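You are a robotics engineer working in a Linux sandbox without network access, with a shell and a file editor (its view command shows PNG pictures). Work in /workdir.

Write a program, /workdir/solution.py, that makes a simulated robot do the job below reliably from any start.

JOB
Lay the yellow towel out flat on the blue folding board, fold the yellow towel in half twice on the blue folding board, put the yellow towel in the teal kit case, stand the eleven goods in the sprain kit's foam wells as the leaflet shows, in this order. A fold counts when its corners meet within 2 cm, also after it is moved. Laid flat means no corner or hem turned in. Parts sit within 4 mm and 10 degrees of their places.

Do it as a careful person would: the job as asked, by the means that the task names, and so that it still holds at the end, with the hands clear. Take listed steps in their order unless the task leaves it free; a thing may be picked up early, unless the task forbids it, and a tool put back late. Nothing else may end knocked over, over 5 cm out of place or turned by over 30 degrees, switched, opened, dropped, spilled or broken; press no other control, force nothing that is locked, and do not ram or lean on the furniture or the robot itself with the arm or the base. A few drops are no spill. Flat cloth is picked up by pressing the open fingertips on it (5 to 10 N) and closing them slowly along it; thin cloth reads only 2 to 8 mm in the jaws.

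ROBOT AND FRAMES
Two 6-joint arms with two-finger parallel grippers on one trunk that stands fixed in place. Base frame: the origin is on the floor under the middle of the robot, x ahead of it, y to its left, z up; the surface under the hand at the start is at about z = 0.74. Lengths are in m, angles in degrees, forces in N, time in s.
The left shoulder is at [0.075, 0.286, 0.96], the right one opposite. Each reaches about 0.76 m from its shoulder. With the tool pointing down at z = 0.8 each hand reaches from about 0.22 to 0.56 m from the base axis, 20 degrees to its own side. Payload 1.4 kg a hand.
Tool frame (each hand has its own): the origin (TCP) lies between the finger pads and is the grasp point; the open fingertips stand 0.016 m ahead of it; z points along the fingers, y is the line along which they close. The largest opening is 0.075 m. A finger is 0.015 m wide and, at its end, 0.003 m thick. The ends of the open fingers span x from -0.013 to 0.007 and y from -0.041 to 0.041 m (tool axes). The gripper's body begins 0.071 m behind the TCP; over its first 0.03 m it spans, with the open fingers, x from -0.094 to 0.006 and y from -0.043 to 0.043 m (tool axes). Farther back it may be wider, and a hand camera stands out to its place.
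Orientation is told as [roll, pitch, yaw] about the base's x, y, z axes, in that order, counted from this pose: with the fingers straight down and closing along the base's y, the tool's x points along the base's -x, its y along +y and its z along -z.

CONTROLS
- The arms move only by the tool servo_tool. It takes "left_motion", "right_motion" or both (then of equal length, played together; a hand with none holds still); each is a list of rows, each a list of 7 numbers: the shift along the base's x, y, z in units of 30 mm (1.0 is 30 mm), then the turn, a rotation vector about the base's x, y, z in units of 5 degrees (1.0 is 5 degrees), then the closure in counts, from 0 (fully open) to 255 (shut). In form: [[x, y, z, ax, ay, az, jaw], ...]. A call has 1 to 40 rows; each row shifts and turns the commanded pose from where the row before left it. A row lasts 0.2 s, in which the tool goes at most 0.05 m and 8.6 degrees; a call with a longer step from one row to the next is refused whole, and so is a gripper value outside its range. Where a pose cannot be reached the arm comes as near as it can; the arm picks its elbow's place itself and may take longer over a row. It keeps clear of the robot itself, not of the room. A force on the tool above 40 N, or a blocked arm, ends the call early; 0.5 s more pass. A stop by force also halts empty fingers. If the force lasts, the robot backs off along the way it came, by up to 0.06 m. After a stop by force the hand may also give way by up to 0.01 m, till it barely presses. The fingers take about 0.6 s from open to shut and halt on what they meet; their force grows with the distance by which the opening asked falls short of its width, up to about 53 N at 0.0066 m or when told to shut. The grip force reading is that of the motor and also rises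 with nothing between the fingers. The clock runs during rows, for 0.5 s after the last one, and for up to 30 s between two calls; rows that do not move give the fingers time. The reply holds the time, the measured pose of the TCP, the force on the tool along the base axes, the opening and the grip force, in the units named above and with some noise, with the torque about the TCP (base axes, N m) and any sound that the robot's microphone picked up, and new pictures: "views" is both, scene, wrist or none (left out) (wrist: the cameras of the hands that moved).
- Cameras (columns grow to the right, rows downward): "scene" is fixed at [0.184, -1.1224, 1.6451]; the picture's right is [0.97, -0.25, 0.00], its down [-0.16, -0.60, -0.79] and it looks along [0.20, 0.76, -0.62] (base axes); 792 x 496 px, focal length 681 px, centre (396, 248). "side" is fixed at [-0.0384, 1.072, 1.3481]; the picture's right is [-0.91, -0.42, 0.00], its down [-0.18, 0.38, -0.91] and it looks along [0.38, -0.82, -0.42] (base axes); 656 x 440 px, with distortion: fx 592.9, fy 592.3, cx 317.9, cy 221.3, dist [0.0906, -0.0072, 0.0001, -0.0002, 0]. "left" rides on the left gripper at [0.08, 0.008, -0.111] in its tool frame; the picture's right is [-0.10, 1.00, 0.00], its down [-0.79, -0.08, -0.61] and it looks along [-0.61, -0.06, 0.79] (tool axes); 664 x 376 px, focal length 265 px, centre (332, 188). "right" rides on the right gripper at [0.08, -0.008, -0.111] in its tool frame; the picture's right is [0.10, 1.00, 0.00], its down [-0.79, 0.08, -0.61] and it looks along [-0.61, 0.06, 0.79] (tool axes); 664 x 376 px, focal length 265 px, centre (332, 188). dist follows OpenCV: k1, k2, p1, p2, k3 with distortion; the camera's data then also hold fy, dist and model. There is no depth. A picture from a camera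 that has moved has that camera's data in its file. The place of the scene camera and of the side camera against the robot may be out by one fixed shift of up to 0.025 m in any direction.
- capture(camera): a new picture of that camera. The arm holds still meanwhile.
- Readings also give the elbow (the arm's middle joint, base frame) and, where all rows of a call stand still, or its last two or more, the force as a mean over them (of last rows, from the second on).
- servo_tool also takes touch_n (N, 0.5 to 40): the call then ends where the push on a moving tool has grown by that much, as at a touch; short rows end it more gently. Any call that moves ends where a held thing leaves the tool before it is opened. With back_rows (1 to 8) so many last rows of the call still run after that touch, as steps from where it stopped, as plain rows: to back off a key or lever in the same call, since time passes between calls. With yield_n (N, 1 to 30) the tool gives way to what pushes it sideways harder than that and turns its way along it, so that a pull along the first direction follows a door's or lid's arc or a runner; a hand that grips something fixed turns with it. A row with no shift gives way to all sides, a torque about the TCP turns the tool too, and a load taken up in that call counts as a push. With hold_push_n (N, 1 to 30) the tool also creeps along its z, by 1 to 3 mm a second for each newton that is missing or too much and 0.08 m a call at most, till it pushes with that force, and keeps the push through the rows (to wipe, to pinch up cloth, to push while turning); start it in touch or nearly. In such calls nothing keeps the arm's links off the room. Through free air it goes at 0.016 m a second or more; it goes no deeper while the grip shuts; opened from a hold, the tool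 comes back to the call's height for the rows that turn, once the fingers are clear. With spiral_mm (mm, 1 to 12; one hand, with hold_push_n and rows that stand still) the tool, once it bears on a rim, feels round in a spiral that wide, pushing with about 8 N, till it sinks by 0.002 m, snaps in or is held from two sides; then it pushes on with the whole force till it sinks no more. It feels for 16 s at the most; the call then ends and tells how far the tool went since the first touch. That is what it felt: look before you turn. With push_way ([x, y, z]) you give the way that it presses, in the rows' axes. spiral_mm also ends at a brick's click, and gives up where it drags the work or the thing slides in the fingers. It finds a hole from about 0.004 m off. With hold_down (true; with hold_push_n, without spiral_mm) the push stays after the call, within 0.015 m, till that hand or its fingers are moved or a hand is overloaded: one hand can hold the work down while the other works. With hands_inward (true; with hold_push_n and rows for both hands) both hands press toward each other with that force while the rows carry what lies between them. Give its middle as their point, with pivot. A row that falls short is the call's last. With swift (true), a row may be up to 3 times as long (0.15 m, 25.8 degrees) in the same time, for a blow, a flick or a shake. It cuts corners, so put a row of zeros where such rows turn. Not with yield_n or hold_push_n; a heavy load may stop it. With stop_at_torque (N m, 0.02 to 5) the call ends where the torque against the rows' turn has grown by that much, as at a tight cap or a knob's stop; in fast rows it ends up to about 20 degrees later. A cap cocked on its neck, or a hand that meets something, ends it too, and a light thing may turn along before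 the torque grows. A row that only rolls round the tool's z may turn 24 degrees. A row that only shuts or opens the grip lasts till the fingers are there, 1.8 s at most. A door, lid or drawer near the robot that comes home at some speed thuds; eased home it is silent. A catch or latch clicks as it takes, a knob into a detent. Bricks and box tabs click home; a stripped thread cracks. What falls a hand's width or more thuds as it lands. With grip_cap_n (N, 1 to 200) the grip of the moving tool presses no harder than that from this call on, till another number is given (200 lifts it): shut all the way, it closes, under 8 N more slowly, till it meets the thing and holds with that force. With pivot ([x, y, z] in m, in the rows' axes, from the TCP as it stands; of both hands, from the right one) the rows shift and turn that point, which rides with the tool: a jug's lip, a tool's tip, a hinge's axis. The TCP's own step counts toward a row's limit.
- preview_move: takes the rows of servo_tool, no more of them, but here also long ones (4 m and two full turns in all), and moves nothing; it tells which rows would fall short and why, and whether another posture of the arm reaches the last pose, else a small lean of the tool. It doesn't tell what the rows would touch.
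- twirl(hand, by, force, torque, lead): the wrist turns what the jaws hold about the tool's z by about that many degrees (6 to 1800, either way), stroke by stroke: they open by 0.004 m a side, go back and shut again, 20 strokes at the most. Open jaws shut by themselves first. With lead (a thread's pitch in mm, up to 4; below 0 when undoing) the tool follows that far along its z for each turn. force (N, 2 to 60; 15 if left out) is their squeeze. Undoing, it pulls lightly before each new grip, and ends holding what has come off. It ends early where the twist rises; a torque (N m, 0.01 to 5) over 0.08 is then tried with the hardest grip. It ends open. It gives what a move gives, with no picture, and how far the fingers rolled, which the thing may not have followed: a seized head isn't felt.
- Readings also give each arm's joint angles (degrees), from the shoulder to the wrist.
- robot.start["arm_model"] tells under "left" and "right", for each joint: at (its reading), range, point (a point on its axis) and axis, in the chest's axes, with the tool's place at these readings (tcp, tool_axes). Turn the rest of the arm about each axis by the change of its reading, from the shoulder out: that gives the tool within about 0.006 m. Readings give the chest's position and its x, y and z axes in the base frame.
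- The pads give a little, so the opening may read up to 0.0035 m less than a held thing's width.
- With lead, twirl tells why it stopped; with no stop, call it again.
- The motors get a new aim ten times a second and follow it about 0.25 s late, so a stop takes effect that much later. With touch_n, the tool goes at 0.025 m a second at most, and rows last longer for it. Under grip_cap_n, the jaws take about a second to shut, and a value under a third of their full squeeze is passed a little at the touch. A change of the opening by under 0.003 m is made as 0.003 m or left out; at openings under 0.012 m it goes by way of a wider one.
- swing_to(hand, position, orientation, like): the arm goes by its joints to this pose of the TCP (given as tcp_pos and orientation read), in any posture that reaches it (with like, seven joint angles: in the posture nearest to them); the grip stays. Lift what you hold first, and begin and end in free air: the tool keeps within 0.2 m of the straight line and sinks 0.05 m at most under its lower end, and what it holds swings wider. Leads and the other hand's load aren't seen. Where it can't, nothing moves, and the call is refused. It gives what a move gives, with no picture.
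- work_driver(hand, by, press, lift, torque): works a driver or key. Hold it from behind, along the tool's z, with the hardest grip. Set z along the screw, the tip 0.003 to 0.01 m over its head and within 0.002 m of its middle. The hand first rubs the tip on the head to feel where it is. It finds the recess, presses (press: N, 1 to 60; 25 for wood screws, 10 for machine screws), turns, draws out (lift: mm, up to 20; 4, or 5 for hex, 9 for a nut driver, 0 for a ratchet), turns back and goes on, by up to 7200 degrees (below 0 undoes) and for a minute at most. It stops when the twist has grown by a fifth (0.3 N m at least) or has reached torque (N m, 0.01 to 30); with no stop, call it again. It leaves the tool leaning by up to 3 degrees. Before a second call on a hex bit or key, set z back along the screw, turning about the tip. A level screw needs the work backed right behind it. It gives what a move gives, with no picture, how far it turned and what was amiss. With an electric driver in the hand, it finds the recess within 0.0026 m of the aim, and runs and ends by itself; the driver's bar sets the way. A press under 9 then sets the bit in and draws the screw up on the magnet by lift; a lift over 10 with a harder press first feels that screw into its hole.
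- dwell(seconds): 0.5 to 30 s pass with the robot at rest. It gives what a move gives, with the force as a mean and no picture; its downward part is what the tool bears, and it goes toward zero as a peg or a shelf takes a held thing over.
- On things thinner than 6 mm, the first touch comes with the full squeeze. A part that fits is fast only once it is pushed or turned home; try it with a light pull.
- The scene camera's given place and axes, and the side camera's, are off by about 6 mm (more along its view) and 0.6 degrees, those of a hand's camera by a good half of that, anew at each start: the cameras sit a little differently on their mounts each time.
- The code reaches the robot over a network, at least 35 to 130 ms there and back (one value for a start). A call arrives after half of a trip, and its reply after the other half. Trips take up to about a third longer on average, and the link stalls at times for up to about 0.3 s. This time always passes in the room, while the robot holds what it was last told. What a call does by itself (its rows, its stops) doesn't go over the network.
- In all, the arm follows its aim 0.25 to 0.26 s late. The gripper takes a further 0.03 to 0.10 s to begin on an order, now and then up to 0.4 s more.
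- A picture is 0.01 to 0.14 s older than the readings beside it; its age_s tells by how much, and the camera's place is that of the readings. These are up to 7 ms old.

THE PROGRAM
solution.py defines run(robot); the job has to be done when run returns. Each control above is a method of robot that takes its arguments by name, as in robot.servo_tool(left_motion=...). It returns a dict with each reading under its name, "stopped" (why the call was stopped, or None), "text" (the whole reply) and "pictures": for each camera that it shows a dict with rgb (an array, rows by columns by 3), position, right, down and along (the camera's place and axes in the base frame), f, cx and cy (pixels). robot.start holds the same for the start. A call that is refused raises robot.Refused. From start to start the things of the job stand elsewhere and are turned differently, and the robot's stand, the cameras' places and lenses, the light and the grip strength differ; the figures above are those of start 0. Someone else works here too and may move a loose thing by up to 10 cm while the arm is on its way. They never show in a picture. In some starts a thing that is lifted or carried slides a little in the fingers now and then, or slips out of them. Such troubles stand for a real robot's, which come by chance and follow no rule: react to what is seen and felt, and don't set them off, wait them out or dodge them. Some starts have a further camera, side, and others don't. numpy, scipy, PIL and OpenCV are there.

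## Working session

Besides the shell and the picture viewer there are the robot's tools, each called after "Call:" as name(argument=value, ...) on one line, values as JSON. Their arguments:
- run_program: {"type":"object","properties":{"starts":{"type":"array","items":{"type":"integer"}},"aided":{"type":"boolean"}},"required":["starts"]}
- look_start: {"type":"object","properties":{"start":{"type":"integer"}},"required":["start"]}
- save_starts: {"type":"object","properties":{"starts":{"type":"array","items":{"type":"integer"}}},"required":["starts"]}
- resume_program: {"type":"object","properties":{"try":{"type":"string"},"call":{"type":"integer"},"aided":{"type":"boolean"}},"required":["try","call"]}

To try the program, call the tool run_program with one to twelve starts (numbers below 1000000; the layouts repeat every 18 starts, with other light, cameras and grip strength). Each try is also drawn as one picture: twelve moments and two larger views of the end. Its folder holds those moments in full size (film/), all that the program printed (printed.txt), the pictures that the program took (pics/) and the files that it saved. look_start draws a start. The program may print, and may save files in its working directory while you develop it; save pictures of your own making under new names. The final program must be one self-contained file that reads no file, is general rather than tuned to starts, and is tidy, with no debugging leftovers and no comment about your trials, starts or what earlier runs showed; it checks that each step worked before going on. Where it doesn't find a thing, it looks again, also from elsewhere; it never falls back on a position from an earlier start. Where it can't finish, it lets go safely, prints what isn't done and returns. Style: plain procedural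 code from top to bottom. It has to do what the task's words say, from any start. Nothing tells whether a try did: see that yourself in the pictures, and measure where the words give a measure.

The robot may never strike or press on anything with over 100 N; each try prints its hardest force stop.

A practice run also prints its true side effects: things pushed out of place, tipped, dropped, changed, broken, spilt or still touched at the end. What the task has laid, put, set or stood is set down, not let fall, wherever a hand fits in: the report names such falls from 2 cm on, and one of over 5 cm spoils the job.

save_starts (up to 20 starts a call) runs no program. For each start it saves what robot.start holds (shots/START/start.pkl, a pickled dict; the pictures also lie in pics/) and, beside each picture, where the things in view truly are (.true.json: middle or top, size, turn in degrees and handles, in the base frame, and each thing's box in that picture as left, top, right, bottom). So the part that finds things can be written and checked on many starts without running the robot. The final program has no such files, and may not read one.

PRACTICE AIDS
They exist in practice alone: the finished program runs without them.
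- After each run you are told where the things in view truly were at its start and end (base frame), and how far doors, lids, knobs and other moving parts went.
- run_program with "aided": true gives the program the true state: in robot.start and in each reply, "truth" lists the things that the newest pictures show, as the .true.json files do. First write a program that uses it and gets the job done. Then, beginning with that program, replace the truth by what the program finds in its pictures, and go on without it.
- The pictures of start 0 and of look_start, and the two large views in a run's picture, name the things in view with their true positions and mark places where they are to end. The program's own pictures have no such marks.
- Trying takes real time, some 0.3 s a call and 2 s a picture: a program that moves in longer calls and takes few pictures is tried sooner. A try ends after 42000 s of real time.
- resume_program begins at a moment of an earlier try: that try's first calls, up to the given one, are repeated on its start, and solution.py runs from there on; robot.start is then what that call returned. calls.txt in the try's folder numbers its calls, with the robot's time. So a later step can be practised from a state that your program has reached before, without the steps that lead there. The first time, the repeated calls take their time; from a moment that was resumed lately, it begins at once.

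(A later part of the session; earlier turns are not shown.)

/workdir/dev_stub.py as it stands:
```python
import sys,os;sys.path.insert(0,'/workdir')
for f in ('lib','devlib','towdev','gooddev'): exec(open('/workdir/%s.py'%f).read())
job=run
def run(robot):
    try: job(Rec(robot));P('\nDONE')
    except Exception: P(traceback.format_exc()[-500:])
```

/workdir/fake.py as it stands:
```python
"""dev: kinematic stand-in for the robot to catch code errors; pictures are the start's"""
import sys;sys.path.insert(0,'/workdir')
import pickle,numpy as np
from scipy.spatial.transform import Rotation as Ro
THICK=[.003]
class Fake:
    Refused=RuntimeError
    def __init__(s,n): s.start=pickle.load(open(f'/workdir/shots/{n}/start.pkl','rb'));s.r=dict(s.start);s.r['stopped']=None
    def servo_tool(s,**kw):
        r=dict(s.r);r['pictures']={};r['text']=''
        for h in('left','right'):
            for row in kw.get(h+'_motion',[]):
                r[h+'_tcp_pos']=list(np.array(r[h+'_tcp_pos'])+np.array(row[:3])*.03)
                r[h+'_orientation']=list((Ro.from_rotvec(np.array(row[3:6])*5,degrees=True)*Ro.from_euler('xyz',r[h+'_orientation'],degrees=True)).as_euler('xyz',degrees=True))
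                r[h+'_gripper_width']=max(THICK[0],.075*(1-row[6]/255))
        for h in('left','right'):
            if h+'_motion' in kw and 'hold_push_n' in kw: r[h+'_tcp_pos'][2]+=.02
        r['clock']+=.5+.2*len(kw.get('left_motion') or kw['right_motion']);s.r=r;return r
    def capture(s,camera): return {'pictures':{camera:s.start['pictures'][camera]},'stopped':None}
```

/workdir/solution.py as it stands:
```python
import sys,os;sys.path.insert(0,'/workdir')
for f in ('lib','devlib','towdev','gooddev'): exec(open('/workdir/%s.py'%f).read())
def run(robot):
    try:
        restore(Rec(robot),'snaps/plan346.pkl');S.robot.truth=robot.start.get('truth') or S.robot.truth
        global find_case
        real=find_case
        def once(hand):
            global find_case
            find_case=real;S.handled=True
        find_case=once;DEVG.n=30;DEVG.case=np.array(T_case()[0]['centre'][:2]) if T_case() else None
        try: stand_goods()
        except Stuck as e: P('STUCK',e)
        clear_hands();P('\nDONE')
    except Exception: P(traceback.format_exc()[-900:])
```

View /workdir/runs/041_start122/film.png

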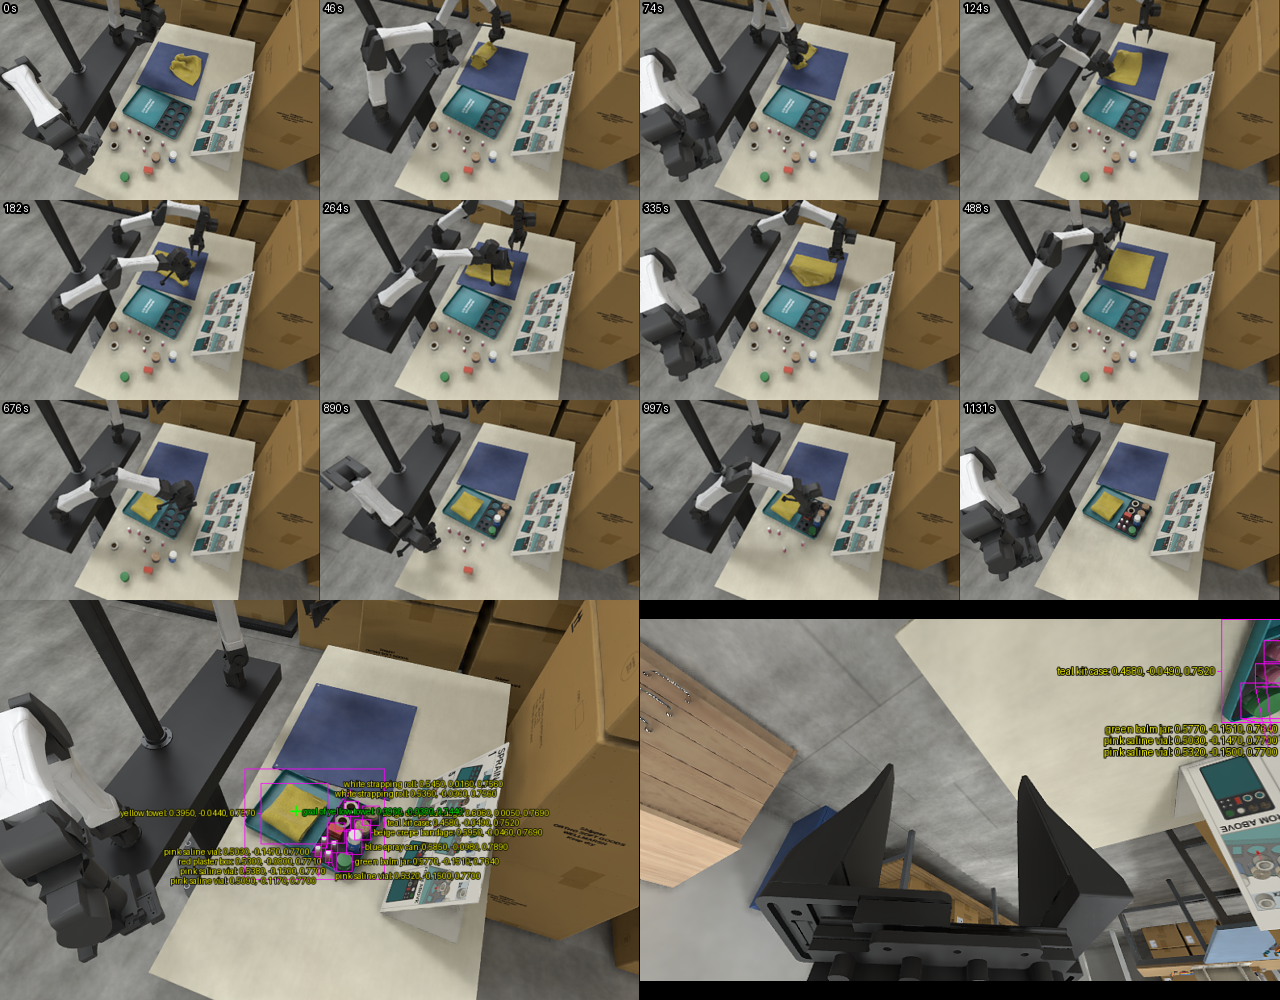

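```bash
cd /workdir; sed -n 200,461p src/b_sight.py
```

```text
    along = unit(project(view, points + 0.001 * np.cross(UP, normals)) - uv)
    across = np.stack([along[:, 1], -along[:, 0]], 1)
    return uv, across * np.sign(((project(view, points + 0.001 * normals) - uv) * across).sum(1))[:, None]


def edge_facing(view, points, normals):
    """Above zero where a level edge's normal points away from the camera."""
    sight = points - view.pose[0]
    return (sight[:, :2] * normals[:, :2]).sum(1) / np.abs(sight[:, 2])


def find_rise(profiles, steps):
    """Place and size of the steepest rise in each profile."""
    slope = profiles[:, 2:] - profiles[:, :-2]
    best, rows = slope[:, 1:-1].argmax(1) + 1, np.arange(len(slope))
    before, peak, after = slope[rows, best - 1], slope[rows, best], slope[rows, best + 1]
    shift = np.clip((before - after) / (2 * (before - 2 * peak + after) - 1e-9), -1, 1)
    return steps[best + 1] + shift * (steps[1] - steps[0]), peak


def outline_matches(view, frame, x, reach):
    """Pixels where the board's or the case's colour meets the table, each with the nearest model point."""
    half, top, colour = (BOARD_HALF, BOARD_Z, view.blue) if frame is BOARD else (CASE_HALF, RIM_Z, view.teal)
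    table = grow(grow(view.bare, -2), 2)
    patches = ndimage.label(~table & (view.hidden == 0))[0]
    within = project(view, at_height(from_frame(x[frame], level_grid((0, 0), 0.8 * half, 0.02)), top))
    within = within[in_sight(view, within) & (sample(colour, within) > 0.5)].astype(int)
    counts = np.bincount(patches[within[:, 1], within[:, 0]], minlength=patches.max() + 1)
    colour = colour & (counts > 0.15 * len(within))[patches]
    border = grow(grow(colour, -1) if frame is BOARD else colour, 3) & ~table & grow(table, 1)
    uv = pixels_of(border & (view.hidden == 0))
    local = to_frame(x[frame], on_level(view, uv, top))
    keep = np.flatnonzero(np.abs(outside_box(local, half)) < reach)
    keep = keep[::len(keep) // 120 + 1]
    uv, local = uv[keep], local[keep]
    side = np.eye(2)[(np.abs(local) - half).argmax(1)]
    normals = side * np.sign(local)
    local = local * (1 - side) + normals * half
    normals = at_height(normals, 0.0) @ rot_z(x[frame][2]).T
    points = at_height(from_frame(x[frame], local), top)
    points[edge_facing(view, points, normals) < 0, 2] = TABLE_Z + 0.001
    return at_height(local, points[:, 2]), uv, picture_normals(view, points, normals)[1], len(uv)


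def rim_matches(view, frame, x, reach):
    """The sharp edges near the board's outline, or near the far side of the case's rim."""
    half, top = (BOARD_HALF, BOARD_Z) if frame is BOARD else (CASE_HALF, RIM_Z)
    local, normals = rectangle_edges(0, half, *((30, 0.96) if frame is BOARD else (16, 0.85)))
    normals = at_height(normals, 0.0) @ rot_z(x[frame][2]).T
    points = at_height(from_frame(x[frame], local), top)
    near = edge_facing(view, points, normals) < 0.03
    points[near, 2] = TABLE_Z + 0.001
    uv, across = picture_normals(view, points, normals)
    steps = np.arange(-reach - 1.5, reach + 1.6, 0.5)
    lines = uv[:, None] + steps[:, None] * across[:, None]
    usable = in_sight(view, lines).all(1) & (sample(view.covered, uv) == 0) & ~(near & (frame is CASE))
    usable &= (sample(view.yellow, lines).max(1) == 0) & (sample(view.pale, lines[:, -1]) > 0.5)
    usable &= sample(view.pale, lines[:, 0]) < 0.5
    offset, size = find_rise(sample(view.shade[..., 0], lines), steps)
    good = usable & (size > 0.05) & (np.abs(offset) < reach)
    return at_height(local, points[:, 2])[good], (uv + across * offset[:, None])[good], across[good], usable.sum()


def well_matches(view, frame, x, reach, slide=0):
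    """The edges of the empty wells, after sliding their pattern by up to `slide` pixels to its best fit."""
    parts = [well_edges(*WELLS[i]) for i in range(len(WELLS)) if i not in S.filled or len(S.filled) == len(WELLS)]
    local, normals = (np.vstack(p) for p in zip(*parts))
    points = at_height(from_frame(x[frame], local), FOAM_Z)
    uv, across = picture_normals(view, points, at_height(normals, 0.0) @ rot_z(x[frame][2]).T)
    clear = sample(view.covered, uv) == 0
    if slide:
        spots = uv[clear] + level_grid((0, 0), slide, 1.5).reshape(-1, 1, 2)
        rise = sample(view.foamy, spots + 2.5 * across[clear]) - sample(view.foamy, spots - 2.5 * across[clear])
        votes = (np.clip(rise, -0.1, 0.1) * in_sight(view, spots)).sum(1)
        uv = uv + level_grid((0, 0), slide, 1.5).reshape(-1, 2)[votes.argmax()]
    steps = np.arange(-reach - 1.5, reach + 1.6, 0.5)
    lines = uv[:, None] + steps[:, None] * across[:, None]
    profiles = sample(view.foamy, lines)
    usable = clear & in_sight(view, lines).all(1) & (sample(view.yellow, lines).max(1) == 0)
    offset, size = find_rise(profiles, steps)
    good = usable & (size > 0.02) & (np.abs(offset) < reach)
    return at_height(local, FOAM_Z)[good], (uv + across * offset[:, None])[good], across[good], usable.sum()


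def silhouette(view, good):
    """The pixels that a good covers, or would cover if nothing stood before it."""
    points = good.foot + outline_points(good.kind) @ good.axes.T
    mask = np.zeros(view.rgb.shape[:2], np.uint8)
    if ((points - view.pose[0]) @ view.pose[1][:, 2]).min() > 0.01:
        cv2.fillConvexPoly(mask, cv2.convexHull((16 * project(view, points) - 8).astype(np.int32)), 1, shift=4)
    return mask > 0


def edge_rows(view, frame, x, matches):
    """Pixel misfits of matched edge points, with their slopes by the thing's place and the camera's motion."""
    local, uv, across, _ = matches
    points = at_height(from_frame(x[frame], local), local[:, 2])
    seen = project(view, points)
    depth = (points - view.pose[0]) @ view.pose[1][:, 2]
    slope = np.c_[across * view.f, -(across * (seen - view.centre)).sum(1)] @ view.pose[1].T / depth[:, None]
    by_place = np.c_[slope[:, :2], np.cross(points - at_height(x[frame], 0.0), slope)[:, 2]]
    by_camera = -np.c_[np.cross(points - view.pose[0], slope), slope]
    return ((seen - uv) * across).sum(1), by_place, by_camera


def camera_slopes(view, z):
    """How the camera turns and shifts with each entry of the state and the slack."""
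    size = len(S.x)
    slopes = np.zeros((6, len(z)))
    for i in [*range(size)[PART[view.camera]], *range(size, len(z))]:
        nudged = z + 1e-5 * (np.arange(len(z)) == i)
        place, axes = camera_pose(view, nudged[:size], nudged[size:])
        turn = axes @ view.pose[1].T
        slopes[:, i] = np.r_[turn[2, 1], turn[0, 2], turn[1, 0], place - view.pose[0]] / 1e-5
    return slopes


def fit_view(view, stages, case_spread, looseness):
    """Fit the state to a picture; gives the new state, its information and the share of edges that agree."""
    size = len(S.x)
    spread = S.cov.copy()
    spread[CASE, CASE] += np.diag(np.square([case_spread, case_spread, 5 * case_spread]))
    prior = np.diag(np.r_[np.zeros(size), (SLACK * looseness) ** -2.0])
    prior[:size, :size] = np.linalg.inv(spread)
    start = np.r_[S.x, np.zeros(SLACK.size)]
    z = start.copy()
    view.pose = camera_pose(view, z[:size], z[size:])
    for noise, searches in stages:
        matches = [(frame, search(view, frame, z, *limits)) for search, frame, *limits in searches]
        slopes = camera_slopes(view, z)
        for _ in range(3):
            information, pull, agree = prior.copy(), prior @ (start - z), []
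            for frame, found in matches:
                misfit, by_place, by_camera = edge_rows(view, frame, z, found)
                rows = by_camera @ slopes
                rows[:, frame] = by_place
                weight = 1 / (1 + (misfit / noise) ** 2) / (2.5 * noise) ** 2
                information += rows.T * weight @ rows
                pull -= rows.T @ (weight * misfit)
                agree.append(((np.abs(misfit) < 0.8).sum(), found[3]))
            z = z + np.linalg.solve(information, pull)
            view.pose = camera_pose(view, z[:size], z[size:])
    return z, information, np.array(agree), (z - start) @ prior @ (z - start)


def outline_stage(reach, noise):
    return noise, [(outline_matches, frame, reach) for frame in (BOARD, CASE)]


def edge_stage(reach, noise, slide=0):
    return noise, [(rim_matches, BOARD, reach), (rim_matches, CASE, reach), (well_matches, CASE, reach, slide)]


FINE_FIT = [edge_stage(4, 1.5, 9), edge_stage(3, 1), edge_stage(2.5, 0.5), edge_stage(2, 0.4)]
NEAR_FIT = [outline_stage(0.03, 6), outline_stage(0.015, 2), edge_stage(4, 2, 15)] + FINE_FIT
WIDE_FIT = [outline_stage(0.09, 25), outline_stage(0.06, 12), outline_stage(0.04, 6)] + NEAR_FIT


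def locate(view):
    """Refine the view's pose and the calibration by the edges in it; tells whether they agreed."""
    size = len(S.x)
    view.located = view.case_seen = False
    view.covered = grow(sum((silhouette(view, good) for good in S.goods), view.hidden) > 0, 5).astype(np.float32)
    tries = [(FINE_FIT, 0.0002, 1)] * (view.camera in S.known)
    tries += [(WIDE_FIT, 0.0002, 1), (NEAR_FIT, 0.003, 1), (WIDE_FIT, 0.03, 1), (WIDE_FIT, 0.0002, 12)]
    for stages, case_spread, looseness in tries:
        z, information, agree, surprise = fit_view(view, stages, case_spread, looseness)
        fits = agree[:, 0].sum() >= 25 and (agree[:, 0] >= 0.65 * agree[:, 1] - 8).all() and surprise < 45
        on_case = agree[1:, 0].sum()
        if fits and (on_case >= 15 or case_spread < 0.001):
            S.x, S.cov = z[:size], np.linalg.inv(information)[:size, :size]
            view.slack, view.located, view.case_seen = z[size:], True, on_case >= 30 - len(S.filled)
            S.known.add(view.camera)
            break
    view.pose = camera_pose(view, S.x, view.slack)
    return view.located


def finger_pixels(view, x):
    """Points on the fingertips' outlines in a wrist picture, with their outward normals."""
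    camera = SimpleNamespace(pose=camera_mount(view.camera, x), f=view.f, centre=view.centre)
    points, normals = [], []
    for side in (1, -1):
        for a, b in project(camera, (FINGER_EDGES + [0, opening(view.camera) / 2, 0]) * [1, side, 1]):
            points.append(np.linspace(a, b, 6))
            normals.append(np.tile(side * unit(b - a)[::-1] * [1, -1], (6, 1)))
    return np.vstack(points), np.vstack(normals)


def see_fingers(view):
    """Refine a hand camera's mount by where the empty fingers show in its picture."""
    bright = np.log(np.minimum(view.shade.max(2), 0.5))
    uv, across = finger_pixels(view, S.x)
    slides = level_grid((0, 0), 15, 1.0).reshape(-1, 1, 2)
    rise = sample(bright, uv + slides + 2 * across) - sample(bright, uv + slides - 2 * across)
    steps = np.arange(-5, 5.1, 0.5)
    uv = uv + slides[np.clip(rise, -0.3, 0.3).sum(1).argmax()]
    offset, size = find_rise(sample(view.shade.max(2), uv[:, None] + steps[:, None] * across[:, None]), steps)
    seen, good = uv + across * offset[:, None], (size > 0.015) & (np.abs(offset) < 3.5)
    slopes = [finger_pixels(view, S.x + 1e-5 * nudge)[0] for nudge in np.eye(len(S.x))[PART[view.camera]][-6:]]
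    uv = finger_pixels(view, S.x)[0]
    rows = np.zeros((len(uv), len(S.x)))
    rows[:, PART[view.camera]][:, -6:] = ((np.array(slopes) - uv) * across).sum(2).T / 1e-5
    misfit, weight = ((seen - uv) * across).sum(1), good / 1.2 ** 2
    for _ in range(4):
        cov = np.linalg.inv(np.linalg.inv(S.cov) + rows.T * weight @ rows)
        change = cov @ rows.T @ (weight * misfit)
        left = misfit - rows @ change
        weight = good / (1 + (left / 0.5) ** 2) / 1.2 ** 2
    if ((np.abs(left) < 0.8) & good).reshape(6, 6).mean(1).min() > 0.6:
        S.x, S.cov = S.x + change, cov
        S.fingers_seen.add(view.camera)
        view.hidden = hand_outline(view.camera, opening(view.camera))


def rough_place(views, half, top, colour, yaws):
    """Slide the outline of the board or the case over the colours seen on the table."""
    step = 0.01
    grid = level_grid((0.5, 0), (0.6, 0.9), step)
    own, bare, dark = np.zeros((3,) + grid.shape[:2], np.float32)
    for view in views:
        uv = project(view, at_height(grid, top))
        own += sample(getattr(view, colour), uv) * in_sight(view, uv)
        bare += sample(view.pale, uv) * in_sight(view, uv)
        dark += sample((view.light < 0.5) & ~view.blue & ~view.teal & ~view.yellow, uv) * in_sight(view, uv)
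        bare += sample(view.blue & (colour != "blue"), uv) * in_sight(view, uv)
    best = (-np.inf,)
    for yaw in yaws:
        local = to_frame(np.array([0, 0, yaw]), level_grid((0, 0), 0.32, step))
        distance = outside_box(local, half)
        inside, around = distance < 0, (distance >= 0) & (distance < 0.04)
        foam = inside & (local[..., 0] > BAY_MIDDLE[0] + BAY_HALF[0]) & (colour == "teal")
        score = cv2.filter2D(own, -1, (inside - 0.7 * foam - around).astype(np.float32))
        score += cv2.filter2D(bare, -1, (0.3 * around - inside).astype(np.float32))
        score += cv2.filter2D(dark, -1, 0.4 * foam.astype(np.float32))
        cell = np.unravel_index(score.argmax(), score.shape)
        best = max(best, (score[cell], *grid[cell], yaw))
    if best[0] < 100:
        raise Stuck("the board or the case is not to be seen")
    return np.array(best[1:])


def begin_calibration(pictures):
    S.mount, S.lens, S.tints, S.light, S.known, S.fingers_seen, S.filled = {}, {}, {}, {}, set(), set(), set()
    S.slack, S.goods, S.held = {hand: np.zeros(6) for hand in HANDS}, [], None
    for camera in PART:
        picture = pictures[camera]
        place, axes = given_pose(picture)
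        tcp, tool = read_pose(S.reply, camera) if camera in HANDS else (np.zeros(3), np.eye(3))
        S.mount[camera] = tool.T @ (place - tcp), tool.T @ axes
        S.lens[camera] = picture["f"], np.array([picture["cx"], picture["cy"]])
    S.x = np.r_[np.zeros(6), ARM_MEAN, ARM_MEAN, np.zeros(6)]
    root = np.diag(np.r_[[0.05, 0.05, 0.15] * 2, ARM_SPREAD, ARM_SPREAD, SCENE_SPREAD])
    for hand in HANDS:
        root[PART[hand], PART[hand]][SHIFT, OFFSET] = -jacobian(hand, HOME) * ARM_SPREAD[OFFSET]
    S.cov = root @ root.T
    views = [make_view(camera, pictures[camera]) for camera in ("scene", "left", "right")]
    S.x[BOARD] = rough_place(views, BOARD_HALF, BOARD_Z, "blue", np.arange(-40, 41, 5) * DEG)
    S.x[CASE] = rough_place(views, CASE_HALF, FOAM_Z, "teal", np.arange(-80, 81, 5) * DEG)
    for view in views:
        locate(view)
    return views
```

```bash
cd /workdir; cp dev_stub.py solution.py; (timeout 500 python3 tmp/dry.py 3 12 | tail -c 900) & (timeout 500 python3 tmp/dryg.py 3 | tail -c 500); wait
```

```text
3 241 10 [apex t9 [L1 t20t9 [L1 t15t9 [L2 t9 [L4 t13 [bay DONE 
12 248 11 [L1 t7 [tail t9 [apex t9 [L1 t9t9 [L1 t9t9 [L2 t9 [L4 t13 [bay DONE 
[-537, -433], [-537, -433], [-537, -433], [-537, -433]]
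gap 16.8
stage 2 True
before [[0, 0, -746], [0, 0, -746], [0, 0, -746], [0, 0, -746]]
close l 14.0 t13 s-5,8 z-3
after [[0, 0, -746], [0, 0, -746], [0, 0, -746], [0, 0, -746]]
held l 14.0 d[977 977]

[bay m8 c93 t235 r0 sp0.22/0 v11] [0 0] [[0, 0, -746], [0, 0, -746], [0, 0, -746], [0, 0, -746]] [0.144 0.132]
snapshot 93
top h4 [0. 1.] true 0 [[-333, -82], [-333, -82], [-333, -82], [-333, -82]]
gap 1.0
stage 3 True

DONE
 22.47443127632141
```

```bash
cd /workdir; cat src/*.py > solution.py; cp solution.py solution_042.py; cp -r src tmp/src_042; python3 -m py_compile solution.py && awk 'length>124' solution.py | wc -l; python3 -m pyflakes solution.py 2>&1 | head; grep -n -i "open(\|pickle\|truth\|debug" solution.py | head
```

```text
0
python3.13: No module named pyflakes
```

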